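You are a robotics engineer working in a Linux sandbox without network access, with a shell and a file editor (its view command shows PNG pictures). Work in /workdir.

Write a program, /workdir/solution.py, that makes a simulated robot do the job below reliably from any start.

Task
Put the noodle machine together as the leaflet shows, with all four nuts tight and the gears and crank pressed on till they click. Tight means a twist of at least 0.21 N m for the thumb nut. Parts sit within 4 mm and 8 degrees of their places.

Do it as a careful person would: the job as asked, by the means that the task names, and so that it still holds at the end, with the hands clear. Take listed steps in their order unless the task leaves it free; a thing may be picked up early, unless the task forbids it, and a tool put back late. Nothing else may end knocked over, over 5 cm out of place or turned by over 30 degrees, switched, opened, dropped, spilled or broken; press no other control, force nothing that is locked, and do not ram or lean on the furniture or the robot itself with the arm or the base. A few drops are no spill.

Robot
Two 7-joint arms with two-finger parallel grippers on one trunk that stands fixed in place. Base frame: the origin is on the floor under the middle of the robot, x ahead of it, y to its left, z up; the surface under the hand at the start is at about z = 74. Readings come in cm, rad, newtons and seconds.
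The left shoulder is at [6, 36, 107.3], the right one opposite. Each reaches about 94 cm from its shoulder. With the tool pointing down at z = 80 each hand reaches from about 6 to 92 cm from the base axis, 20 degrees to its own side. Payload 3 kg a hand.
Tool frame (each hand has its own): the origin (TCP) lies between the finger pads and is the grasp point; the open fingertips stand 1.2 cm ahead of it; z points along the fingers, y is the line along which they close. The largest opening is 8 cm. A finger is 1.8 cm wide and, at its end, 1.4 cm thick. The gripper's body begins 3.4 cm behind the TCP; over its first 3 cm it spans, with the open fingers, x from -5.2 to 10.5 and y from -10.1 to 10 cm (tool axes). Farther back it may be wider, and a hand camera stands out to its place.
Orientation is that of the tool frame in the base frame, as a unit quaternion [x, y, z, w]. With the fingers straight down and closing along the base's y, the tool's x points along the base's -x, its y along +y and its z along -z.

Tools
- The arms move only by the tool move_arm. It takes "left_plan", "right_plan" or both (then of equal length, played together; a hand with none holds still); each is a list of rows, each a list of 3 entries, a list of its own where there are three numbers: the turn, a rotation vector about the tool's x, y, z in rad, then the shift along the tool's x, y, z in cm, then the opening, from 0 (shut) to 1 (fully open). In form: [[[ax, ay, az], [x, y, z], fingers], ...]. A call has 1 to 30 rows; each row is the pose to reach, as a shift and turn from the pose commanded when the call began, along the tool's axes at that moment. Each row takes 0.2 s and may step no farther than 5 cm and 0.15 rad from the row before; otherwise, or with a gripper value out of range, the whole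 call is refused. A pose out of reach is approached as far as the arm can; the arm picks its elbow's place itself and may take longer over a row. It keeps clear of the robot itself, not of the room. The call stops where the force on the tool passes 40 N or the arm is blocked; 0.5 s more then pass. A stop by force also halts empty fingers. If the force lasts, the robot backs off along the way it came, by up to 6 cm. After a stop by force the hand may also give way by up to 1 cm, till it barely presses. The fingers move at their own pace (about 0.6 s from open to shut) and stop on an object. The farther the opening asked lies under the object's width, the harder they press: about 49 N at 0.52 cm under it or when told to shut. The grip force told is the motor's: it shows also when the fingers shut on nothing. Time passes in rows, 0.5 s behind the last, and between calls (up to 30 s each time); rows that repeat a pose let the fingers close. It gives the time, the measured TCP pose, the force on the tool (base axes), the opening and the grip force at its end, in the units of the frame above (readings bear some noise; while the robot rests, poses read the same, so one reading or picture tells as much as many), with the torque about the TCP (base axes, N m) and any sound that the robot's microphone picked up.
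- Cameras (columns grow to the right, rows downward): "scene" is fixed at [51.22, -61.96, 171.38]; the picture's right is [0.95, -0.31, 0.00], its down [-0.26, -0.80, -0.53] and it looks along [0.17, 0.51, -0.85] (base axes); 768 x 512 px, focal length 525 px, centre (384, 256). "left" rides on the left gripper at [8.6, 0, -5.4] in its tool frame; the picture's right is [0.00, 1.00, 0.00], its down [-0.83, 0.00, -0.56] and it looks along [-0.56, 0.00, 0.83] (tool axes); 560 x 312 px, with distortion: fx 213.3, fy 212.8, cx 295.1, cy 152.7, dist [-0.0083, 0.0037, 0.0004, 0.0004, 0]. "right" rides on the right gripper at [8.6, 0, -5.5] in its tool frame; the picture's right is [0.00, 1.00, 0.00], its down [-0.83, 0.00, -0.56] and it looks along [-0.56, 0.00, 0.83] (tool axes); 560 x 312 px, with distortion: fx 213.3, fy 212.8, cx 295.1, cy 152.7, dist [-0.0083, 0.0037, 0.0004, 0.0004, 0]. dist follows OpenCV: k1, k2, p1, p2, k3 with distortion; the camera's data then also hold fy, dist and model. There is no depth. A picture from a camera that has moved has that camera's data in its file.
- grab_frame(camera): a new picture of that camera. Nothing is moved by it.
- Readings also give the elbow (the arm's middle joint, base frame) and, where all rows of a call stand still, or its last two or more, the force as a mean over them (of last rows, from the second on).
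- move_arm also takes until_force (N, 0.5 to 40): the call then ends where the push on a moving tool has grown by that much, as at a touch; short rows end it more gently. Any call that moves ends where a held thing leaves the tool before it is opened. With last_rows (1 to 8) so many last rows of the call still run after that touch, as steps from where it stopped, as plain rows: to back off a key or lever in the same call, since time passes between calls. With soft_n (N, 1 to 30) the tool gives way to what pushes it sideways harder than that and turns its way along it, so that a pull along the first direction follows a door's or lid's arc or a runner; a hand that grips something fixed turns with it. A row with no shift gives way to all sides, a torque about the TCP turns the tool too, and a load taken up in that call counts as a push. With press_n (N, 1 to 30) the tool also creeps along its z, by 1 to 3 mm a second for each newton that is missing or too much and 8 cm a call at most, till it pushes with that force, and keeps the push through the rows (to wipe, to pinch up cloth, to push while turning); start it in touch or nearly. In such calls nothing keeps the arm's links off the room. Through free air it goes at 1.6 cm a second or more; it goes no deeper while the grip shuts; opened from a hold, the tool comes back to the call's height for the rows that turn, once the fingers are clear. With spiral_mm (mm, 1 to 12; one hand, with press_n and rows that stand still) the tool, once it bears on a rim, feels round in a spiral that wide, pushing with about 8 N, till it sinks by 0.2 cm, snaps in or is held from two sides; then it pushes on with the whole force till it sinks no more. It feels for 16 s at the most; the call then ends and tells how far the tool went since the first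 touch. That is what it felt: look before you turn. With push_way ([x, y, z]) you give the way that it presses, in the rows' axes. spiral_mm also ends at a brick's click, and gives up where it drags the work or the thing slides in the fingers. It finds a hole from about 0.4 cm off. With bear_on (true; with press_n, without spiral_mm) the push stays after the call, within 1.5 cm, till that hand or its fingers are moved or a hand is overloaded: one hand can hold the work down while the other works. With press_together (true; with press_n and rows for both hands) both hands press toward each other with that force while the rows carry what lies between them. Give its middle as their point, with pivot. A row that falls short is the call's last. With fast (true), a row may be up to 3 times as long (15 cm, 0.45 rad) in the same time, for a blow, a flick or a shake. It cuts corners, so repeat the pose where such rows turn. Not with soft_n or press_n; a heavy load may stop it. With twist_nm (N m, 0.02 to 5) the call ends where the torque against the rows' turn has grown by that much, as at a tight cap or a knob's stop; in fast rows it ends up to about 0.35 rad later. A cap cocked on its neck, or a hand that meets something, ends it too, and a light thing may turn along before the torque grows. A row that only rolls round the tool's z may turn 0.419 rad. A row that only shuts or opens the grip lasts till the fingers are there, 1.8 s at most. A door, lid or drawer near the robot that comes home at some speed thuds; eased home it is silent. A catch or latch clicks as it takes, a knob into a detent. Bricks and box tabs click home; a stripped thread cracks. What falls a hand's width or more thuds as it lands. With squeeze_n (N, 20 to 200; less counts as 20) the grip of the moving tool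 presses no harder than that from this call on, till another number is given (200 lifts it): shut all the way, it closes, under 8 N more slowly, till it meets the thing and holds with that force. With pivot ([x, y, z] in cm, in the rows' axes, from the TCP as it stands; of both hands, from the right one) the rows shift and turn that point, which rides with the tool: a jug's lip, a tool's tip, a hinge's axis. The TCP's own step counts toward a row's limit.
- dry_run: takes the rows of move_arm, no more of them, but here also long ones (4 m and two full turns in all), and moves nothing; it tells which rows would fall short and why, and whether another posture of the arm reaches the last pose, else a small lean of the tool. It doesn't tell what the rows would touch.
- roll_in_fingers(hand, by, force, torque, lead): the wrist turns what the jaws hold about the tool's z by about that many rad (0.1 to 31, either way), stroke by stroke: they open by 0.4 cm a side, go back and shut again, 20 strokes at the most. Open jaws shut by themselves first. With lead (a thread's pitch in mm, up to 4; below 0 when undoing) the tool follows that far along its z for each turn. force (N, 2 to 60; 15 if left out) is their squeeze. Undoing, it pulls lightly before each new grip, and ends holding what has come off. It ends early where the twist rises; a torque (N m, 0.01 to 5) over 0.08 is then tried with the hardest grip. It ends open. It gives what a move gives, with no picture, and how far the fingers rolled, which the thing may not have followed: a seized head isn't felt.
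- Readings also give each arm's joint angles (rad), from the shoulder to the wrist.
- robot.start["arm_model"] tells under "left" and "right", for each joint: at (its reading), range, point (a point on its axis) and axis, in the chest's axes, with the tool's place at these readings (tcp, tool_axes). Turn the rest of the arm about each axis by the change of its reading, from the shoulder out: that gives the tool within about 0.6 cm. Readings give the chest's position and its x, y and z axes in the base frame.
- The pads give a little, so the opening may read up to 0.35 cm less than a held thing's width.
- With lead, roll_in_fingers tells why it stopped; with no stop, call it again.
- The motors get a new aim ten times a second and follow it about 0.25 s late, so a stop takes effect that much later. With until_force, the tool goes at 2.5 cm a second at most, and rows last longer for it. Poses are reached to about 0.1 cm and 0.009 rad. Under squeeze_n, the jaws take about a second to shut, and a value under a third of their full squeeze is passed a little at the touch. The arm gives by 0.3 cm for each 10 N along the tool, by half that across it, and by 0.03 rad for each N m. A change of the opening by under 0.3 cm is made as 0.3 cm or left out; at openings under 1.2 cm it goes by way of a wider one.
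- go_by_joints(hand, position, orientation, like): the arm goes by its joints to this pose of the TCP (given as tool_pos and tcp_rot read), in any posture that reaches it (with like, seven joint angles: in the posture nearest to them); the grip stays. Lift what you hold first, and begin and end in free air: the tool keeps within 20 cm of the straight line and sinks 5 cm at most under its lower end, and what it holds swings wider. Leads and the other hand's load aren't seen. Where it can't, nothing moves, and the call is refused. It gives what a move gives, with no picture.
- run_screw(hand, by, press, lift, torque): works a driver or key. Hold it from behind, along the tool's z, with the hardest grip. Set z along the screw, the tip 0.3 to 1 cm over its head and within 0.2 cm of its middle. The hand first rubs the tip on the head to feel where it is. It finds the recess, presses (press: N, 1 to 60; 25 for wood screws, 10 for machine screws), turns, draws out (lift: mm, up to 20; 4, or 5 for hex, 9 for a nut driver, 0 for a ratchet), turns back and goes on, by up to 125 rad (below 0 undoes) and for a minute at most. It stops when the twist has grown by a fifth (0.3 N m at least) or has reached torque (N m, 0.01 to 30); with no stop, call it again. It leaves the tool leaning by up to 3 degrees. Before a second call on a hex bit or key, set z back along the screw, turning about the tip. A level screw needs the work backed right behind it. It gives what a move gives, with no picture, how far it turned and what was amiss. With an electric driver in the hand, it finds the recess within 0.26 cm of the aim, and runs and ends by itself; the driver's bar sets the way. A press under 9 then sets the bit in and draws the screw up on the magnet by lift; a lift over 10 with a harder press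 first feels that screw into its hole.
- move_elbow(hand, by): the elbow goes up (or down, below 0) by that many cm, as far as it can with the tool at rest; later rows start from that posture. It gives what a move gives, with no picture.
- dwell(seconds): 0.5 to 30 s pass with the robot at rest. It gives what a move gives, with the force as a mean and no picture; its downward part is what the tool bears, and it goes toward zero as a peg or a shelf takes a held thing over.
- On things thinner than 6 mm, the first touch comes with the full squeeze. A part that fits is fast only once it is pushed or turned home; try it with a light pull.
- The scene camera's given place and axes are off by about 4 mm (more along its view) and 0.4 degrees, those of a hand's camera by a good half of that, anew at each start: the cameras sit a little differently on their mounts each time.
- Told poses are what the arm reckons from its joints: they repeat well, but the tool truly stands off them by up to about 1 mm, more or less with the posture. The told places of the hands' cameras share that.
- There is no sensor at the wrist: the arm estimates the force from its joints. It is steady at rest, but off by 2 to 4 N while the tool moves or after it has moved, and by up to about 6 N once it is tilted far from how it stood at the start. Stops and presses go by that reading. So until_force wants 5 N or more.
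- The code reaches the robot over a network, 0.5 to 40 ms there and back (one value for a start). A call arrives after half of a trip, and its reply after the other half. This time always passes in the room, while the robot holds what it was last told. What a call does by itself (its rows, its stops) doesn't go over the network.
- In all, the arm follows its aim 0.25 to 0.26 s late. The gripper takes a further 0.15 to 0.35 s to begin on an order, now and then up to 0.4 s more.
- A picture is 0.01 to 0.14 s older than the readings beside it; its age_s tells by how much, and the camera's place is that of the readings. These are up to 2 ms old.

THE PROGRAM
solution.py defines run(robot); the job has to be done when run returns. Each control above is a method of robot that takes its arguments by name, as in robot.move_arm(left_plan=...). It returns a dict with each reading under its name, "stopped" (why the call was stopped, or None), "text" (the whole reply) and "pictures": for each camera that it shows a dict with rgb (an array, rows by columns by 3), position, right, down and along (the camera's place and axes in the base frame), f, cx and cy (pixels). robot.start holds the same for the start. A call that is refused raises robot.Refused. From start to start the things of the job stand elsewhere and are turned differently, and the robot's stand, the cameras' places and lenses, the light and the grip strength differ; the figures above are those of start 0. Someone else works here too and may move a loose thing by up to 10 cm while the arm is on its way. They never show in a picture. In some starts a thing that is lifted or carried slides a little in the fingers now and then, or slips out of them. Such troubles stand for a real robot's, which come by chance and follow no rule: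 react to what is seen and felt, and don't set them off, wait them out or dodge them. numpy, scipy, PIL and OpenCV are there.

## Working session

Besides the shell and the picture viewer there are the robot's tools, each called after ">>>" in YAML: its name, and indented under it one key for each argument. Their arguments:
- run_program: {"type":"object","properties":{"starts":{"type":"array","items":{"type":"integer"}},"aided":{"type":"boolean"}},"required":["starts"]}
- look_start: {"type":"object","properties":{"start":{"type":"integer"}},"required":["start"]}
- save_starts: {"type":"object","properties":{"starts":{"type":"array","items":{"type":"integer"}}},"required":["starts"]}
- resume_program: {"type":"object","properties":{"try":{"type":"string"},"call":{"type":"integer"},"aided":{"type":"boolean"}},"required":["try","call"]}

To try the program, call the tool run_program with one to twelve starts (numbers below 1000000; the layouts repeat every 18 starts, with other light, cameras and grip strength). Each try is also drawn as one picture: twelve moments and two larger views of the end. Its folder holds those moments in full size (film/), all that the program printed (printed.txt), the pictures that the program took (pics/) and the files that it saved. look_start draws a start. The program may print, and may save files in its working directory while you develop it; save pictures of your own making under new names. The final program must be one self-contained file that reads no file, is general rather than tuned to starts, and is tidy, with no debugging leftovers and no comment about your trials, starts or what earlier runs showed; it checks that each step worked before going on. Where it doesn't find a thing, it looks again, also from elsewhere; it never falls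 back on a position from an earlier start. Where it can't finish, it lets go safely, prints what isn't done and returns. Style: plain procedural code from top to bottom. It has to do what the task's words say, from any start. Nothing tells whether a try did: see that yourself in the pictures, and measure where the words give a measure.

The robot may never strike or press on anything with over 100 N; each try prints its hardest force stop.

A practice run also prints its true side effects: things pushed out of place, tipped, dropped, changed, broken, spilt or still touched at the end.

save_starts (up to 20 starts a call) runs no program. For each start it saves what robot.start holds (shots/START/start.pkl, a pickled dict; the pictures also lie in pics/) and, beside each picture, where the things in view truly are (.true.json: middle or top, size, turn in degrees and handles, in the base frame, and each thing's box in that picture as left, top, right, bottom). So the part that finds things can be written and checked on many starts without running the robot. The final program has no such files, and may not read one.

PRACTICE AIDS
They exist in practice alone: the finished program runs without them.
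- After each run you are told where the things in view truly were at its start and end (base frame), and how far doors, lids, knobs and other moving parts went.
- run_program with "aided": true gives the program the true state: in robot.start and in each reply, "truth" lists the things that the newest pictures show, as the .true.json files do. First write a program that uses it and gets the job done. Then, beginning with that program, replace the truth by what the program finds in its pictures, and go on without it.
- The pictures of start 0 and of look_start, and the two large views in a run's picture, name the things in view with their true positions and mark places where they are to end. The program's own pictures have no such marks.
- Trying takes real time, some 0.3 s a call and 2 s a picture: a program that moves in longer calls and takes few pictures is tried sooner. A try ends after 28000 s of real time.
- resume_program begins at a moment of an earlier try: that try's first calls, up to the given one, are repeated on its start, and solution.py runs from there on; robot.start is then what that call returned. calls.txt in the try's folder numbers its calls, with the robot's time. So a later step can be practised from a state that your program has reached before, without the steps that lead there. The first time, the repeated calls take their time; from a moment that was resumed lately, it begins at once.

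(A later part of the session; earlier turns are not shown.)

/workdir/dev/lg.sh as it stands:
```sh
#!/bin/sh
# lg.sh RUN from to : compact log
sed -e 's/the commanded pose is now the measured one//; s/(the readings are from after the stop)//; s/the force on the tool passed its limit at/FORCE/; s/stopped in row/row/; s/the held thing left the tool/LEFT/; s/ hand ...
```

>>> run_program:
  starts: [117,119,120,121,122,123]
  aided: true

```text
start 117: the program ran to its end; ended at 2176 s after 970 calls; force stops 0; side effects: none; picture: runs/038_start117/film.png
truly, at the start (base frame, cm): grooved roller middle [58.5, 28.9, 76.6], turned 0.0 degrees; grooved roller middle [65.3, 28.8, 76.6], turned 0.0 degrees; smooth roller middle [72.1, 28.8, 77.0], turned 0.0 degrees; long drive roller middle [78.9, 27.6, 77.0], turned 0.0 degrees; short keeper middle [61.1, -18.9, 75.9], turned -60.0 degrees; short keeper middle [59.5, -33.0, 75.9], turned -99.0 degrees; long keeper middle [60.2, -25.0, 75.9], turned -95.0 degrees; long keeper middle [60.7, -37.9, 75.9], turned -85.0 degrees; top strap middle [87.1, 13.3, 75.6], turned -80.0 degrees; top strap middle [91.7, 14.1, 75.6], turned -80.0 degrees; feed chute middle [82.9, -30.2, 75.2], turned -107.0 degrees; thumb nut middle [68.1, -20.6, 74.8], turned -113.0 degrees; thumb nut middle [67.2, -25.8, 74.8], turned -88.0 degrees; thumb nut middle [71.1, -32.6, 74.8], turned -60.0 degrees; thumb nut middle [75.3, -46.1, 74.8], turned -78.0 degrees; small gear middle [77.5, -17.5, 75.1], turned -113.0 degrees
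truly, at the end (base frame, cm): grooved roller middle [62.9, -3.8, 81.5], turned 180.0 degrees; grooved roller middle [66.7, -3.8, 81.5], turned 180.0 degrees; smooth roller middle [71.2, -3.8, 81.5], turned 180.0 degrees; long drive roller middle [75.8, -4.9, 81.5], turned 180.0 degrees; short keeper middle [64.8, -10.5, 84.0], turned -91.0 degrees; short keeper middle [64.8, 4.5, 84.0], turned -90.0 degrees; long keeper middle [73.5, 4.4, 84.0], turned -90.0 degrees; long keeper middle [73.5, -10.5, 84.0], turned -90.0 degrees; top strap middle [69.6, -10.6, 86.3], turned 0.0 degrees; top strap middle [69.5, 4.6, 86.3], turned 180.0 degrees; feed chute middle [82.1, -3.0, 85.2], turned -90.0 degrees; thumb nut middle [60.3, 4.5, 88.1], turned 27.0 degrees; thumb nut middle [60.3, -10.5, 88.1], turned 106.0 degrees; thumb nut middle [78.9, 4.5, 88.1], turned -59.0 degrees; thumb nut middle [78.9, -10.5, 88.1], turned -102.0 degrees; small gear middle [62.9, -12.4, 81.5], turned 0.0 degrees
drive roller: dev drop
grooved roller: dev drop
long keeper: dev drop
not done: tighten a nut, tighten a nut, tighten a nut, tighten a nut

start 119: the program ran to its end; ended at 4364 s after 2137 calls; force stops 86, the hardest at 48 N; side effects: none; picture: runs/038_start119/film.png
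truly, at the start (base frame, cm): grooved roller middle [58.6, 22.2, 76.6], turned -10.0 degrees; grooved roller middle [65.3, 21.0, 76.6], turned -10.0 degrees; smooth roller middle [72.0, 19.8, 77.0], turned -10.0 degrees; long drive roller middle [78.5, 17.5, 77.0], turned -10.0 degrees; short keeper middle [57.8, -15.3, 75.9], turned -100.0 degrees; short keeper middle [60.6, -28.9, 75.9], turned -92.0 degrees; long keeper middle [60.7, -24.7, 75.9], turned -88.0 degrees; long keeper middle [60.6, -34.7, 75.9], turned -77.0 degrees; top strap middle [87.6, 26.8, 75.6], turned -82.0 degrees; top strap middle [92.1, 27.5, 75.6], turned -82.0 degrees; feed chute middle [86.9, -21.0, 75.2], turned -84.0 degrees; thumb nut middle [69.2, -17.1, 74.8], turned -89.0 degrees; thumb nut middle [68.4, -29.1, 74.8], turned -113.0 degrees; thumb nut middle [74.2, -38.1, 74.8], turned -96.0 degrees; thumb nut middle [68.1, -41.9, 74.8], turned -118.0 degrees; small gear middle [76.1, -22.6, 75.1], turned -97.0 degrees
truly, at the end (base frame, cm): 
grooved roller: dev drop
GAVE UP grooved roller
GAVE UP grooved roller
short keeper: dev drop
long keeper: dev drop
GAVE UP long keeper
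GAVE UP strap
GAVE UP small gear

start 120: the program ran to its end; ended at 2620 s after 1269 calls; force stops 0; side effects: none; picture: runs/038_start120/film.png
truly, at the start (base frame, cm): grooved roller middle [58.2, 25.1, 76.6], turned -8.0 degrees; grooved roller middle [64.9, 24.1, 76.6], turned -8.0 degrees; smooth roller middle [71.7, 23.1, 77.0], turned -8.0 degrees; long drive roller middle [78.2, 21.1, 77.0], turned -8.0 degrees; short keeper middle [59.3, -20.2, 75.9], turned -79.0 degrees; short keeper middle [57.8, -29.6, 75.9], turned -74.0 degrees; long keeper middle [60.3, -24.9, 75.9], turned -84.0 degrees; long keeper middle [59.2, -36.7, 75.9], turned -56.0 degrees; top strap middle [89.2, 24.8, 75.6], turned -101.0 degrees; top strap middle [93.8, 23.9, 75.6], turned -101.0 degrees; feed chute middle [82.7, -27.6, 75.2], turned -88.0 degrees; thumb nut middle [68.1, -17.8, 74.8], turned -88.0 degrees; thumb nut middle [73.8, -19.3, 74.8], turned -88.0 degrees; thumb nut middle [66.0, -33.8, 74.8], turned -116.0 degrees; thumb nut middle [63.4, -42.6, 74.8], turned -95.0 degrees; small gear middle [80.2, -17.7, 75.1], turned -89.0 degrees
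truly, at the end (base frame, cm): grooved roller middle [62.9, -3.8, 81.5], turned 0.0 degrees; grooved roller middle [66.7, -4.1, 81.5], turned -180.0 degrees; smooth roller middle [71.2, -3.8, 81.5], turned 0.0 degrees; long drive roller middle [75.8, -4.9, 81.5], turned 0.0 degrees; short keeper middle [64.8, 4.4, 84.0], turned 90.0 degrees; short keeper middle [64.8, -10.5, 84.0], turned 90.0 degrees; long keeper middle [73.5, -10.5, 84.0], turned -90.0 degrees; long keeper middle [73.5, 4.4, 84.0], turned -90.0 degrees; top strap middle [83.9, 25.2, 74.9], turned -109.0 degrees; top strap middle [69.6, -10.5, 86.3], turned 0.0 degrees; feed chute middle [87.7, -25.5, 75.2], turned 133.0 degrees; thumb nut middle [78.9, -10.5, 88.1], turned -132.0 degrees; thumb nut middle [73.8, -19.3, 74.8], turned -89.0 degrees; thumb nut middle [60.3, -10.5, 88.1], turned -58.0 degrees; thumb nut middle [78.9, 4.5, 88.1], turned -80.0 degrees; small gear middle [62.9, -12.4, 81.5], turned 0.0 degrees
smooth roller: dev drop
grooved roller: dev drop
grooved roller: dev drop
GAVE UP strap
GAVE UP chute
not done: tighten a nut, tighten a nut, tighten a nut, tighten a nut

start 121: the program ran to its end; ended at 1817 s after 859 calls; force stops 0; side effects: none; picture: runs/038_start121/film.png
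truly, at the start (base frame, cm): grooved roller middle [59.0, 28.4, 76.6], turned 11.0 degrees; grooved roller middle [65.6, 29.7, 76.6], turned 11.0 degrees; smooth roller middle [72.3, 31.0, 77.0], turned 11.0 degrees; long drive roller middle [79.2, 31.1, 77.0], turned 11.0 degrees; short keeper middle [59.7, -17.6, 75.9], turned -88.0 degrees; short keeper middle [60.3, -29.6, 75.9], turned -108.0 degrees; long keeper middle [57.9, -24.0, 75.9], turned -75.0 degrees; long keeper middle [58.3, -35.7, 75.9], turned -65.0 degrees; top strap middle [87.8, 19.9, 75.6], turned -86.0 degrees; top strap middle [92.4, 20.2, 75.6], turned -86.0 degrees; feed chute middle [82.7, -21.6, 75.2], turned -89.0 degrees; thumb nut middle [66.5, -16.9, 74.8], turned -82.0 degrees; thumb nut middle [64.6, -24.0, 74.8], turned -87.0 degrees; thumb nut middle [65.4, -36.4, 74.8], turned -112.0 degrees; thumb nut middle [78.5, -46.3, 74.8], turned -104.0 degrees; small gear middle [73.9, -24.2, 75.1], turned -111.0 degrees
truly, at the end (base frame, cm): grooved roller middle [63.0, -3.8, 81.5], turned 180.0 degrees; grooved roller middle [66.7, -4.1, 81.5], turned -180.0 degrees; smooth roller middle [71.2, -3.8, 81.5], turned 0.0 degrees; long drive roller middle [75.8, -4.9, 81.5], turned 0.0 degrees; short keeper middle [64.8, -10.6, 84.0], turned -90.0 degrees; long keeper middle [73.5, 4.5, 84.0], turned -90.0 degrees; long keeper middle [73.5, -10.5, 84.0], turned -90.0 degrees; top strap middle [69.5, -10.5, 86.3], turned 0.0 degrees; top strap middle [69.6, 4.5, 86.3], turned 0.0 degrees; feed chute middle [82.2, -3.1, 85.2], turned -90.0 degrees; thumb nut middle [60.3, -10.5, 88.1], turned -112.0 degrees; thumb nut middle [78.9, -10.5, 88.1], turned -74.0 degrees; small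 gear middle [66.7, -12.7, 81.5], turned -180.0 degrees; small gear middle [63.0, -12.4, 81.5], turned 0.0 degrees; large black gear middle [71.2, -12.4, 81.5], turned -180.0 degrees; large red gear middle [75.8, -12.4, 81.5], turned -180.0 degrees
grooved roller: dev drop
short keeper: dev drop
short keeper: it is not where it was
not done: tighten a nut, tighten a nut, tighten a nut, tighten a nut

start 122: the program ran to its end; ended at 4369 s after 2070 calls; force stops 73, the hardest at 49 N; side effects: nm gear2 is still touched; picture: runs/038_start122/film.png
truly, at the start (base frame, cm): grooved roller middle [58.6, 26.4, 76.6], turned 2.0 degrees; grooved roller middle [65.4, 26.7, 76.6], turned 2.0 degrees; smooth roller middle [72.2, 26.9, 77.0], turned 2.0 degrees; long drive roller middle [79.0, 26.1, 77.0], turned 2.0 degrees; short keeper middle [56.8, -15.7, 75.9], turned -97.0 degrees; short keeper middle [62.4, -30.3, 75.9], turned -90.0 degrees; long keeper middle [57.5, -25.4, 75.9], turned -99.0 degrees; long keeper middle [59.2, -35.6, 75.9], turned -90.0 degrees; top strap middle [86.7, 21.5, 75.6], turned -95.0 degrees; top strap middle [91.3, 21.1, 75.6], turned -95.0 degrees; feed chute middle [88.8, -32.3, 75.2], turned -103.0 degrees; thumb nut middle [74.1, -16.5, 74.8], turned -102.0 degrees; thumb nut middle [72.2, -23.0, 74.8], turned -90.0 degrees; thumb nut middle [72.6, -35.5, 74.8], turned -87.0 degrees; thumb nut middle [67.3, -38.7, 74.8], turned -91.0 degrees; small gear middle [79.8, -23.1, 75.1], turned -79.0 degrees
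truly, at the end (base frame, cm): grooved roller middle [69.0, 26.4, 77.0], turned 3.0 degrees; grooved roller middle [65.4, 26.7, 76.6], turned 2.0 degrees; smooth roller middle [71.2, -3.8, 81.5], turned 180.0 degrees; long drive roller middle [75.8, -4.9, 81.5], turned 0.0 degrees; short keeper middle [64.8, -10.5, 84.0], turned 90.0 degrees; short keeper middle [64.8, 4.5, 84.0], turned -90.0 degrees; long keeper middle [73.5, 4.5, 84.0], turned -90.0 degrees; long keeper middle [73.5, -10.5, 84.0], turned -90.0 degrees; top strap middle [69.6, -10.6, 86.3], turned 0.0 degrees; top strap middle [69.5, 4.5, 86.3], turned 0.0 degrees; feed chute middle [88.8, -32.3, 75.2], turned -103.0 degrees; thumb nut middle [60.3, -10.5, 88.1], turned -65.0 degrees; thumb nut middle [78.9, 4.5, 88.1], turned -91.0 degrees; thumb nut middle [78.9, -10.5, 88.1], turned -27.0 degrees; thumb nut middle [60.3, 4.5, 88.1], turned -75.0 degrees; small gear middle [79.5, -22.4, 75.1], turned -75.0 degrees
smooth roller: dev drop
grooved roller: dev drop
GAVE UP grooved roller
GAVE UP grooved roller
short keeper: dev drop
GAVE UP small gear

start 123: the program ran to its end; ended at 1942 s after 886 calls; force stops 1, the hardest at 40 N; side effects: none; picture: runs/038_start123/film.png
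truly, at the start (base frame, cm): grooved roller middle [59.1, 19.2, 76.6], turned -3.0 degrees; grooved roller middle [65.9, 18.8, 76.6], turned -3.0 degrees; smooth roller middle [72.7, 18.4, 77.0], turned -3.0 degrees; long drive roller middle [79.4, 16.9, 77.0], turned -3.0 degrees; short keeper middle [59.0, -18.1, 75.9], turned -119.0 degrees; short keeper middle [59.6, -30.6, 75.9], turned -77.0 degrees; long keeper middle [59.8, -25.0, 75.9], turned -76.0 degrees; long keeper middle [60.6, -35.8, 75.9], turned -96.0 degrees; top strap middle [88.6, 19.8, 75.6], turned -81.0 degrees; top strap middle [93.1, 20.5, 75.6], turned -81.0 degrees; feed chute middle [86.1, -22.7, 75.2], turned -93.0 degrees; thumb nut middle [69.7, -19.6, 74.8], turned -87.0 degrees; thumb nut middle [70.1, -27.9, 74.8], turned -62.0 degrees; thumb nut middle [75.8, -27.6, 74.8], turned -67.0 degrees; thumb nut middle [75.4, -40.9, 74.8], turned -93.0 degrees; small gear middle [74.6, -21.3, 75.1], turned -90.0 degrees
truly, at the end (base frame, cm): grooved roller middle [66.7, -4.1, 81.5], turned -180.0 degrees; grooved roller middle [63.0, -3.8, 81.5], turned 180.0 degrees; smooth roller middle [71.2, -3.8, 81.5], turned 0.0 degrees; long drive roller middle [75.8, -4.9, 81.5], turned 0.0 degrees; short keeper middle [64.8, -10.5, 84.0], turned -89.0 degrees; short keeper middle [64.9, 4.5, 84.0], turned 90.0 degrees; long keeper middle [73.5, 4.4, 84.0], turned -90.0 degrees; long keeper middle [73.5, -10.5, 84.0], turned -90.0 degrees; top strap middle [69.7, 4.4, 86.3], turned 0.0 degrees; top strap middle [69.5, -10.5, 86.3], turned 0.0 degrees; feed chute middle [82.2, -3.1, 85.2], turned -90.0 degrees; thumb nut middle [78.9, -10.5, 88.1], turned -103.0 degrees; thumb nut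 middle [60.3, -10.5, 88.1], turned -38.0 degrees; thumb nut middle [60.3, 4.5, 88.1], turned -13.0 degrees; small gear middle [63.0, -12.4, 81.5], turned 180.0 degrees; small gear middle [66.7, -12.7, 81.5], turned -180.0 degrees
smooth roller: dev drop
short keeper: dev drop
strap: dev drop
not done: tighten a nut, tighten a nut, tighten a nut, tighten a nut
```

```bash
cd /workdir/dev; F="grep -v -e ]\ frame -e ]\ search -e ]\ inspect -e ]\ held -e gripped -e ==\ state -e UNWOUND -e ]\ seat -e ]\ pressed"; echo == 119; sh lg.sh 038_start119 DROPPED zzzz 130 | grep -v -e '\] frame ' -e '\] search ' -e '\] inspect ' -e '\] held' -e gripped -e '== state' -e UNWOUND -e '\] seat' -e '\] pressed' -e 'short -\?0\.' | head -60
```

```text
== 119
== DROPPED grooved roller at [69.63 23.14 86.49]
PRINT grooved roller: dev drop
[101 204s] close grooved roller 0.57 [-0.31 0.01 0.04 -0.03 0.5 -0.] w 8.0 p11
[108 222s] close grooved roller 0.58 [-0. 0. 0.03 0.05 0.03 0.] w 8.0 p15
[108 222s] spotted grooved roller 0.46 [69.05 23.25 76.89 92.49 -7.44 -7.35] w 8.0 
[120 257s] spotted grooved roller 0.53 [65.19 21.95 76.6 89.75 -7.64 -7.64] w 8.0 
[132 280s] close grooved roller 0.58 [0.01 -0.01 -0.02 0.01 -0.02 -0.] w 8.0 p28
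[132 280s] spotted grooved roller 0.46 [69.06 23.24 76.87 92.51 -7.59 -7.21] w 8.0 
[144 314s] spotted grooved roller 0.59 [65.19 21.96 76.59 89.68 -7.64 -7.66] w 8.0 
[156 336s] close grooved roller 0.59 [-0. -0.02 0.01 0.11 0.02 -0.] w 8.0 p41
[163 355s] close grooved roller 0.58 [0.01 0.01 -0. -0. 0.03 -0.] w 8.0 p45
[170 374s] close grooved roller 0.58 [-0.01 -0.03 0. 0.04 0.02 -0.] w 8.0 p49
[183 402s] close grooved roller 0.54 [0.02 0. -0.02 -0.07 0.01 -0.] w 8.0 p56
[190 421s] close grooved roller 0.58 [-0.01 0.03 0.02 -0.05 -0.04 -0.] w 8.0 p60
[190 421s] spotted grooved roller 0.47 [69.06 23.31 76.87 92.29 -7.66 -7.27] w 8.0 
== GAVE UP grooved roller [([68.9, 22.3, 76.9], 93), ([65.0, 21.0, 76.6], 90), ([71.2, -4.0, 81.5], 90), ([75.8, -5.0, 81.5], 90)]
[202 456s] spotted grooved roller 0.53 [65.19 21.97 76.58 89.67 -7.65 -7.66] w 8.0 
[221 496s] spotted grooved roller 0.45 [69.05 23.3 76.86 92.41 -7.64 -7.25] w 8.0 
[240 544s] spotted grooved roller 0.49 [69.04 23.27 76.88 92.43 -7.6 -7.24] w 8.0 
[302 700s] spotted grooved roller 0.40 [69.06 23.28 76.85 92.38 -7.63 -7.26] w 8.0 
== GAVE UP grooved roller [([68.9, 22.3, 76.9], 93), ([65.0, 21.0, 76.6], 90), ([71.2, -4.0, 81.5], 90), ([75.8, -5.0, 81.5], 90)]
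[313 728s] plan short keeper left 2.4 False True [66.23 4.43 85.56 -0.07 -160.02 -0.04] w 8.0 
[317 740s] close short keeper 0.66 [-0.04 -0.04 0.01 0. 0. 0.34] w 3.02 p115
== DROPPED short keeper at [61.1 -24.09 82.84]
PRINT short keeper: dev drop
[339 787s] close long keeper 0.72 [-0.07 0.17 0.06 0.02 0.06 0.39] w 8.0 p119
[339 787s] close nut 0.64 [0.02 0.03 0.03 0.03 -0.02 -0.03] w 8.0 p120
[339 787s] spotted short keeper 0.69 [62.7 -23.26 75.01 9.78 -122.52 -122.57] w 8.0 
[339 787s] plan short keeper right 1.4 False False [70. -36. 77.08 0. 180. -0.] w 8.0 
[342 798s] close short keeper 0.68 [-0. -0.05 -0.01 -0.04 -0.02 -0.48] w 6.7 p124
[353 821s] plan short keeper right 0.3 False True [64.83 4.43 85.4 0.08 179.98 0.04] w 6.7 
[355 826s] close short keeper 0.73 [0.1 0.02 0.01 -0.01 0.01 -0.22] w 3.0 p126
[368 851s] plan long keeper right 0.3 False True [73.53 4.42 85.4 0.08 179.98 0.04] w 2.58 
[370 855s] close long keeper 0.76 [0.03 -0.01 0.01 0. 0.03 0.21] w 3.08 p129
== DROPPED long keeper at [67.4 -24.87 81.23]
PRINT long keeper: dev drop
[389 889s] close short keeper 0.73 [0.01 0.03 0.04 -0.01 0.32 -0.03] w 8.0 p133
[389 889s] close nut 0.74 [0.01 0.02 0.01 -0.01 -0.02 -0.01] w 8.0 p134
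[389 889s] close nut 0.62 [-0.03 -0.02 0.02 0.02 -0.01 -0.04] w 8.0 p135
[389 889s] close small gear 0.67 [0. 0.05 -0.01 0.01 -0. 0.] w 8.0 p136
[389 889s] spotted long keeper 0.74 [69.19 -24.41 74. -0.14 -0.08 175.02] w 8.0 
[389 889s] plan long keeper right 0.7 False True [73.53 4.42 85.4 0.08 179.98 0.04] w 8.0 
[391 896s] close long keeper 0.74 [0.03 0.03 0.01 -0.01 -0.04 -0.15] w 3.05 p140
== DROPPED long keeper at [72.43 -6.76 89.98]
PRINT long keeper: dev drop
PRINT a long keeper is not to be found
[465 1059s] plan long keeper right 1.1 False True [73.53 4.42 85.4 0.08 179.98 0.04] w 8.0 
[467 1063s] close long keeper 0.72 [0.02 -0. 0.02 0.01 0.03 -0.] w 3.0 p173
[479 1085s] plan short keeper left 6.7 True True [64.82 -10.55 85.4 0.08 179.98 0.04] w 2.58 
[482 1096s] close short keeper 0.73 [0.02 -0.04 0.03 0.04 -0.24 -0.01] w 5.88 p176
 [487] dry_run [62.48 -22.4 78.86] [0.4 1.4 -1.7] 4.85 every row is in reach
PRINT a long keeper is not to be found
PRINT a long keeper is not to be found
[706 1581s] spotted long keeper 0.38 [66.3 0.4 74.14 -8.02 -24.52 144.92] w 7.95 
== GAVE UP long keeper [([64.8, -10.6, 84.0], 0), ([64.8, 4.5, 84.0], 0), ([73.5, 4.5, 84.0], 0), ([66.2, 0.1, 76.2], 90)]
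[706 1581s] plan strap left 0.6 False True [68.96 -10.55 86.83 0.08 179.98 0.04] w 7.95 
[711 1598s] close strap 0.68 [-0.01 -0.03 -0.01 -0.09 0. -0.01] w 2.8 p276
 [716] move_arm [74.55 1.22 91.53] [2.3 0.6 1.2] 3.33 heard: thud
== DROPPED strap at [78.71 9.67 91.48]
PRINT strap: dev drop
```

```bash
cd /workdir/dev; echo == 122; sh lg.sh 038_start122 "DROPPED groo" zzzz 130 | grep -v -e '\] frame ' -e '\] search ' -e '\] inspect ' -e '\] held' -e gripped -e '== state' -e UNWOUND -e '\] seat' -e '\] pressed' -e 'short -\?0\.' | head -24; grep -n -m3 -B8 "passed its limit" ../runs/038_start122/log.txt | cut -c1-150 | head -30
```

```text
== 122
== DROPPED grooved roller at [69.58 27.41 82.52]
PRINT grooved roller: dev drop
[120 249s] close grooved roller 0.58 [-0.05 0.04 0.05 0.02 0.07 -0.] w 8.0 p20
[127 267s] close grooved roller 0.56 [0.01 -0.02 -0.02 0.01 -0.05 -0.] w 8.0 p24
[134 286s] close grooved roller 0.58 [-0. 0. 0.01 -0.09 0.01 -0.] w 8.0 p28
[147 314s] close grooved roller 0.59 [0.01 0.01 0.02 0.07 0.06 -0.] w 8.0 p35
[154 333s] close grooved roller 0.58 [-0.01 0.02 -0.04 -0.02 0. -0.] w 8.0 p39
[154 333s] spotted grooved roller 0.47 [69. 27.2 77.04 89.95 1.71 1.7] w 8.0 
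[166 367s] spotted grooved roller 0.45 [65.45 27.59 76.57 89.84 1.64 1.6] w 8.0 
[178 392s] close grooved roller 0.58 [-0. 0.06 0.05 0.06 0.04 -0.] w 8.0 p52
[185 411s] close grooved roller 0.55 [-0.01 0.01 -0.01 0.04 0.03 -0.] w 8.0 p56
[192 430s] close grooved roller 0.58 [0.01 -0.01 0. -0.05 -0.04 -0.] w 8.0 p60
[205 458s] close grooved roller 0.57 [-0.01 0.01 0.02 0.08 0.07 -0.] w 8.0 p67
[212 477s] close grooved roller 0.57 [-0.01 0.01 -0.03 -0.03 -0.03 -0.] w 8.0 p71
[219 496s] close grooved roller 0.58 [0.01 -0.03 0.01 -0.02 -0.03 -0.] w 8.0 p75
[228 518s] spotted grooved roller 0.38 [69.07 27.21 76.92 89.23 1.35 1.32] w 8.0 
[249 574s] spotted grooved roller 0.53 [65.42 27.56 76.62 90.07 1.71 1.66] w 8.0 
[261 599s] close grooved roller 0.58 [0.01 -0.02 0.05 0.04 -0.04 -0.] w 8.0 p94
[268 618s] close grooved roller 0.56 [-0.01 0.03 0. 0.02 0.06 -0.] w 8.0 p98
[275 636s] close grooved roller 0.59 [0. -0. -0.04 -0.11 -0.08 0.] w 8.0 p102
[288 665s] close grooved roller 0.56 [0. 0.01 0.01 -0.03 0.05 -0.] w 8.0 p109
[295 684s] close grooved roller 0.58 [0.01 -0. -0.03 -0.01 -0.01 -0.] w 8.0 p113
[302 703s] close grooved roller 0.58 [-0.03 -0.01 0.04 -0.08 -0.02 -0.] w 8.0 p117
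[310 723s] spotted grooved roller 0.36 [69.17 27.27 76.81 88.54 0.84 0.78] w 8.0 
465-[928 2107s] gripped 35.0 [-0.01 -0.05  0.05 -0.06 -0.   -0.05] w 2.04 
466-[932 2116s] held small gear 0.65 [-0.15  0.    0.03 -0.    0.33  0.  ] w 2.04 p295
467-[934 2120s] short -0.11 [-0.04  0.05  0.11  0.17 -0.14  0.2 ] w 2.04 
468-[936 2123s] pressed 15 0 [ 66.65 -13.39  81.6  -62.28 -97.76 -87.87] w 2.04 
469-[938 2126s] pressed 23 0 [ 66.67 -13.38  81.59 -62.31 -97.81 -87.76] w 2.04 
470-[940 2129s] pressed 30 0 [ 66.7  -13.33  81.59 -62.49 -97.85 -87.79] w 2.04 
471-[942 2134s] pressed 30 0.25 [ 66.71 -13.32  81.58 -62.49 -97.85 -87.79] w 2.04 
472-[944 2138s] pressed 30 0.5 [ 66.72 -13.32  81.58 -62.46 -97.8  -87.9 ] w 2.04 
473:   [946] move_arm [ 66.8  -13.31  81.53] [ 3.3 -6.6  1.4] 2.04 stopped in row 5 (right hand): the force on the tool passed its limit at 42 N (the 
474-[946 2142s] pressed 30 0.8 [ 66.8  -13.31  81.53 -62.51 -97.88 -87.97] w 2.04 
475:   [948] move_arm [ 66.96 -13.33  81.44] [ 2.4 -7.3  1.9] 2.04 stopped in row 4 (right hand): the force on the tool passed its limit at 46 N (the 
--
481-[963 2175s] gripped 35.2 [ 0.02  0.02  0.05  0.03 -0.04  0.4 ] w 2.01 
482-[967 2185s] held small gear 0.65 [-0.21  0.    0.04 -0.01  0.7   0.  ] w 2.01 p298
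483-[969 2189s] short -0.09 [-0.02  0.05  0.1  -0.12 -0.07  0.12] w 2.01 
484-[971 2192s] pressed 15 0 [ 66.63 -13.41  81.63 -62.6  -97.88 -88.26] w 2.01 
485-[973 2195s] pressed 23 0 [ 66.65 -13.4   81.62 -62.7  -97.79 -88.34] w 2.01 
486-[975 2198s] pressed 30 0 [ 66.66 -13.4   81.62 -62.92 -97.73 -88.42] w 2.01 
487-[977 2203s] pressed 30 0.25 [ 66.67 -13.34  81.62 -62.7  -98.09 -88.02] w 2.01 
488-[979 2207s] pressed 30 0.5 [ 66.67 -13.34  81.61 -62.7  -98.09 -88.02] w 2.01 
489:   [981] move_arm [ 66.7  -13.33  81.62] [ 2.1 -5.6  3.4] 2.01 stopped in row 4 (right hand): the force on the tool passed its limit at 43 N (the 
```

```bash
cd /workdir/dev; G() { sh lg.sh $1 "$2" "$3" 135 | grep -v -e '\] frame ' -e '\] search ' -e '\] inspect ' -e '\] held' -e gripped -e '== state' -e UNWOUND -e '\] seat' -e '\] pressed' -e 'short -\?0\.' -e '\] close'; }; echo == 119; G 038_start119 "DROPPED strap" "GAVE UP strap" | head -30; echo == 120; G 038_start120 "plan drag strap" "GAVE UP strap" | head -24;  G 038_start120 "plan chute" "GAVE UP chute" | head -24; for s in 117 121 123; do echo == $s; grep -c DROPPED ../runs/038_start$s/log.txt; grep "PRINT\|limit at" ../runs/038_start$s/log.txt | grep -v "dev drop" | cut -c1-150; done
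```

```text
== 119
== DROPPED strap at [78.71 9.67 91.48]
PRINT strap: dev drop
[727 1631s] spotted strap 0.54 [77.94 8.14 73.88 -10.83 -0.74 1.05] w 8.0 
[727 1631s] plan drag strap left [-4.45 -0.67 0.] False [91.88 27.5 77.47 -165.97 -12.48 -60.41] w 8.0 
[735 1659s] plan strap left 0.3 False True [70.3 -10.56 86.83 0.08 179.98 0.04] w 0.0 
[762 1708s] spotted strap 0.77 [77.95 8.21 73.96 0.01 0.03 0.9] w 8.0 
[774 1728s] spotted strap 0.78 [77.96 8.22 73.96 0. -0.02 0.93] w 8.0 
== GAVE UP strap []
== 120
[626 1329s] plan drag strap left [-4.41 0.88 0.] False [93.52 23.96 77.43 164.84 -16.19 60.] w 8.0 
[633 1351s] plan strap left 0.7 False True [68.93 -10.63 87.1 0.18 180. -0.1] w 0.0 
== DROPPED strap at [68.94 -10.52 89.93]
PRINT strap: dev drop
[655 1395s] spotted strap 0.56 [69.64 -10.3 86.8 11.56 -2.18 178.27] w 8.0 
[655 1395s] plan strap left 1.5 False True [68.93 -10.63 86.8 0.18 180. -0.1] w 8.0 
[665 1422s] short 1.26 [0.06 -0.03 -1.26 0.2 0.12 -0.09] w 1.88 
 [666] move_arm [68.94 -10.51 86.83] [1.3 1.9 -2.6] 1.77 the left tool went since the first touch: [0.02, 0.04, -1.37] | row 8 (left: i
[666 1427s] spiral -0.09 [0.03 -0.01 0.09 -0.49 -0.92 -0.32] w 1.77 
[682 1453s] spotted strap 0.53 [84. 25.17 75.18 101.42 -141.48 -7.17] w 7.95 
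[694 1479s] spotted strap 0.52 [83.98 25.17 75.19 101.31 -141.33 -7.61] w 7.95 
== GAVE UP strap [([83.9, 25.2, 74.9], 170), ([69.6, -10.5, 86.3], 0)]
[1104 2409s] plan chute right 1.4 False True [83.2 -8.98 86.19 0.16 172. -0.1] w 2.65 
== DROPPED chute at [83.52 -19.47 92.94]
PRINT chute: dev drop
[1141 2491s] spotted chute 0.81 [94.17 -20.56 76.3 173.66 46.85 -0.06] w 7.97 
[1141 2491s] plan drag chute right [-3.18 -3.18 0.] False [93.36 -18.75 78.12 -115.03 88.27 -32.13] w 7.97 
[1161 2537s] spotted chute 0.87 [91.1 -23.48 76.31 171.57 54.39 -0.1] w 7.95 
[1161 2537s] plan drag chute right [-3.9 -2.25 0.] False [91.41 -23.27 77.81 -163.09 -21.47 -59.36] w 7.95 
[1183 2590s] spotted chute 0.82 [87.64 -25.53 76.31 167.42 65.79 -0.12] w 8.0 
[1183 2590s] plan chute left 4.5 True False [56.19 -22. 76.24 127.28 127.28 -0.] w 8.0 
PRINT chute: 1.025 is not a number from 0 to 1
PRINT while making good: 1.025 is not a number from 0 to 1
PRINT while making good: 1.025 is not a number from 0 to 1
PRINT while making good: 1.025 is not a number from 0 to 1
PRINT while making good: 1.025 is not a number from 0 to 1
[1188 2590s] plan chute left 4.6 True False [56.19 -22. 76.24 127.28 127.28 -0.] w 8.0 
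PRINT chute: 1.025 is not a number from 0 to 1
PRINT while making good: 1.025 is not a number from 0 to 1
PRINT while making good: 1.025 is not a number from 0 to 1
PRINT while making good: 1.025 is not a number from 0 to 1
PRINT while making good: 1.025 is not a number from 0 to 1
[1193 2590s] plan chute left 4.6 True False [56.19 -22. 76.24 127.28 127.28 -0.] w 8.0 
PRINT chute: 1.025 is not a number from 0 to 1
PRINT while making good: 1.025 is not a number from 0 to 1
PRINT while making good: 1.025 is not a number from 0 to 1
== 117
7
PRINT strap: it is not where it was
PRINT nut: the fingers met something on their way in
PRINT nut: it is not where it was
PRINT not done: tighten a nut, tighten a nut, tighten a nut, tighten a nut
== 121
7
PRINT short keeper: it is not where it was
PRINT a nut is not to be found
PRINT strap: it is not where it was
PRINT not done: tighten a nut, tighten a nut, tighten a nut, tighten a nut
== 123
5
PRINT strap: the fingers met something on their way in
PRINT strap: the fingers met something on their way in
PRINT nut: the fingers did not close on it as they should
   [699] move_arm [ 78.78 -17.31  77.68] [0.7 1.3 0.8] 0.37 stopped in row 6 (right hand): the force on the tool passed its limit at 40 N (the reading
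PRINT not done: tighten a nut, tighten a nut, tighten a nut, tighten a nut
```

```bash
cd /workdir/dev; wc -l src/*.py; cat src/50_moving.py
```

```text
  184 src/10_geometry.py
  225 src/20_models.py
  414 src/30_vision.py
  389 src/40_planning.py
  229 src/50_moving.py
  196 src/60_finding.py
  366 src/70_job.py
 2003 total
# ------------------------------------------------------------------ moving

class Mishap(Exception):
    """Something has not worked out, so the step has to be tried anew."""


def call(name, **arguments):
    try:
        reply = getattr(STATE['robot'], name)(**arguments)
    except STATE['robot'].Refused as refusal:
        raise Mishap(refusal)
    STATE['readings'].update(reply)
    STATE['clicked'] |= 'snap' in reply['text']
    return reply


def reading(hand, name):
    return np.array(STATE['readings'][f'{hand}_{name}'])


def tool(hand):
    return pose(reading(hand, 'tool_pos'), Rotation.from_quat(reading(hand, 'tcp_rot')).as_matrix())


def look(hand):
    shot = call('grab_frame', camera=hand)['pictures'][hand]
    return make_picture(shot, reading(hand, 'tool_pos'), reading(hand, 'grip_width'), HANDS[hand]['lens'])


def as_rows(hand, steps):
    opening = HANDS[hand]['opening'] / 8
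    return {hand + '_plan': [[rotvec(T).tolist(), T[:3, 3].tolist(), opening] for T in steps]}


def play(hand, steps, **options):
    """One call of the arm, with poses given from where the tool stands. Returns why it stopped."""
    return call('move_arm', **as_rows(hand, steps), **options)['stopped']


def set_fingers(hand, opening):
    HANDS[hand]['opening'] = float(np.clip(opening, 0, 8))
    play(hand, [np.eye(4)] * 3, squeeze_n=60)


SHORT = 'the arm fell short'


def follow(hand, path, **options):
    """Take the tool along poses. Returns why it did not get to the last one, or None."""
    path = path + path[-1:] * 2
    for first in range(0, len(path), 20):
        stretch = path[first:first + 20]
        stopped = play(hand, [inverse(tool(hand)) @ T for T in stretch], **options)
        off, turned = apart(tool(hand), stretch[-1])
        if stopped or off > 0.8 or turned > 2:
            return stopped or SHORT
    return None


def between(hand, start, goal, step):
    """Poses on the straight way to a goal, turning the way round that the wrist can."""
    a, b = attitude(hand, start)[0], attitude(hand, goal)[0]
    count, path = int(max(apart(start, goal)[0] / step, np.linalg.norm(b - a) / 0.11)) + 1, []
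    for share in np.arange(1, count) / count:
        tilt_x, tilt_y, yaw = a + share * (b - a)
        position = start[:3, 3] + share * (goal - start)[:3, 3]
        path.append(nudge(np.r_[position, tilt_x, tilt_y, 0]) @ spin('z', np.degrees(yaw)) @ DOWN)
    return path + [goal]


def within_reach(hand, T, spare=0.5):
    for _ in range(200):
        if slack(hand, T) > spare:
            break
        T = pose(-0.1 * unit((T[:3, 3] - SHOULDERS[hand]) * (1, 1, 0))) @ T
    return T


def move(hand, goal, step=1.5):
    """Go straight to a pose through free air."""
    stopped = follow(hand, between(hand, tool(hand), goal, step))
    if stopped == SHORT:
        stopped = follow(hand, between(hand, tool(hand), goal, step))
    if stopped:
        raise Mishap(stopped)


def feel(hand, goal, force=8, step=0.4):
    """Go gently toward a pose until the hand touches something. Returns how far short it stays."""
    way = unit((goal - tool(hand))[:3, 3])
    follow(hand, between(hand, tool(hand), goal, step), until_force=force)
    return (goal - tool(hand))[:3, 3] @ way


def push(hand, way, force, farther=0, **options):
    """Press along a direction of the room, maybe aim a little farther still, and ease off again.
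    Returns the pose that the tool had under the force."""
    way = way @ tool(hand)[:3, :3]
    stopped = play(hand, [np.eye(4)] * 8, press_n=force, push_way=way.tolist(), **options)
    pressed = tool(hand)
    if not stopped:
        aims = [0.3, 0.6, 0.9, 1, 1, 1] * (farther > 0)
        play(hand, [pose(way * farther * aim) for aim in aims] + [pose(way * -0.025 * force)] * 2)
    return pressed


def at_height(hand, T, height):
    return within_reach(hand, shift(z=height - T[2, 3]) @ T)


def clear_height(hand, solids, T, floor, points):
    """The lowest height, from a floor up, over which solids on the tool keep clear of things."""
    heights = np.r_[np.arange(table() + 31, floor, -1.5), floor]
    blocked = (height for height in heights if gap(solids, at_height(hand, T, height), points) < 1.4)
    return next(blocked, floor - 1.5) + 1.5


def is_loaded(hand):
    return STATE['load'] is not None and hand == STATE['hand']


def bulk(hand):
    """The solids of a hand and its load, in the tool's axes."""
    solids = [HAND, fingers(HANDS[hand]['opening']), fingers(reading(hand, 'grip_width'))]
    if is_loaded(hand):
        solids.append(moved(STATE['load']['held'], STATE['load']['model']['solids']))
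    return np.vstack(solids)


def route(hand, goal):
    """The way to a pose over everything in between. A load is carried no higher than need be."""
    start, goal, solids, points = tool(hand), within_reach(hand, goal), bulk(hand), obstacles(None)
    floor = table() + 7 if is_loaded(hand) else max(table() + 7, start[2, 3], goal[2, 3])
    way = [start] + between(hand, start, goal, 2)
    heights = maximum_filter1d([clear_height(hand, solids, T, floor, points) for T in way], 11)
    heights[[0, -1]] = np.maximum(heights[[0, -1]], (start[2, 3], goal[2, 3]))
    heights = np.minimum(np.maximum.accumulate(heights), np.maximum.accumulate(heights[::-1])[::-1])
    changes, path = np.diff(heights, prepend=0, append=0) != 0, [start]
    corners = [at_height(hand, way[k], heights[k]) for k in np.flatnonzero(changes[:-1] | changes[1:])]
    for corner in corners + [goal]:
        if max(apart(path[-1], corner)) > 0.01:
            step = 4 if abs(corner - path[-1])[2, 3] < 0.1 and corner[2, 3] > table() + 12 else 2
            path += [within_reach(hand, T) for T in between(hand, path[-1], corner, step)]
    return path


def leave_edge(hand):
    """Take the load away from the table's edge while it is low, so that it would not fall off."""
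    start, solids, points = tool(hand), bulk(hand), obstacles(None)
    inward, across, _ = (STATE['frame'] - start)[:3, 3]
    for share, rise, aside in lattice((1, 0.7, 0.4), (1, 2.5, 4.5), np.sign(-across) * np.arange(0, 13, 3)):
        corners = [shift(x, y, rise) @ start for x, y in ((0, 0), (0, aside), (share * inward, aside))]
        path = corners[:1] + between(hand, *corners[:2], 2.5) + between(hand, *corners[1:], 2.5)
        if share * inward > 3.5 and all(slack(hand, T) > 0.5 and gap(solids, T, points) > 0.6 for T in path):
            stopped = follow(hand, path)
            if stopped not in (None, SHORT):
                raise Mishap(stopped)
            return


def can_meet(giver, first, taker, second):
    """Whether the joints allow one hand a path, and then the other, without moving."""
    first, second = ([path[int(k)] for k in np.linspace(0, len(path) - 1, 15)] for path in (first, second))
    rows = {}
    for hand, poses in ((giver, first + first[-1:] * 15), (taker, second[:1] * 15 + second)):
        rows.update(as_rows(hand, [inverse(tool(hand)) @ T for T in poses]))
    return 'short' not in call('dry_run', **rows)['text']


AT_EASE = [0, -0.2, 0, 2.3, 0, 1.1, 0]        # the joints of a parked arm


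def twist(hand):
    """How far the upper arm is turned about itself, in rad."""
    return abs(reading(hand, 'joint angles')[2])


def park(hand):
    """Take the hand out of the way. An arm that has wound itself up is unwound there."""
    T = shift(52, 54 * side_of(hand), table() + 34) @ DOWN
    for _ in range(8):
        stopped = follow(hand, route(hand, T))
        if stopped != SHORT:
            break
    if stopped and tool(hand)[2, 3] < table() + 24:
        raise Mishap(stopped)
    if stopped or twist(hand) > 0.6:
        call('go_by_joints', hand=hand, position=T[:3, 3].tolist(), orientation=[0, 1, 0, 0], like=AT_EASE)


def go(hand, goal, opening=None):
    """Travel to a pose. Unless that is to take over a load, the other hand makes way.
    An empty hand whose arm winds itself up on the way starts anew from its parking place."""
    if hand != STATE['hand'] and not STATE['load']:
        park(STATE['hand'])
        STATE['hand'] = hand
    if opening is not None:
        HANDS[hand]['opening'] = opening
    stopped = follow(hand, route(hand, goal))
    if not STATE['load'] and (stopped == SHORT or twist(hand) > 1.7):
        park(hand)
        stopped = follow(hand, route(hand, goal))
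    if stopped:
        raise Mishap(stopped)


def viewpoint(hand, target, away, yaw, lean):
    """The pose of the tool from which its camera looks at a point."""
    turn = spin('z', yaw) @ spin('y', -lean) @ DOWN
    return pose(target) @ turn @ LENS @ shift(z=-away) @ inverse(CAMERAS[hand])


def feasible(hand, T):
    """As near to a pose of the open hand as reach and room allow."""
    T = within_reach(hand, T, 2.5)
    return at_height(hand, T, clear_height(hand, whole_hand(8), T, T[2, 3], obstacles(None)))


def look_from(hand, poses):
    pictures = []
    for T in poses:
        try:
            go(hand, feasible(hand, T), 8)
        except Mishap as mishap:
            print(f'on the way to a viewpoint: {mishap}')
        pictures.append(look(hand))
    return pictures
```

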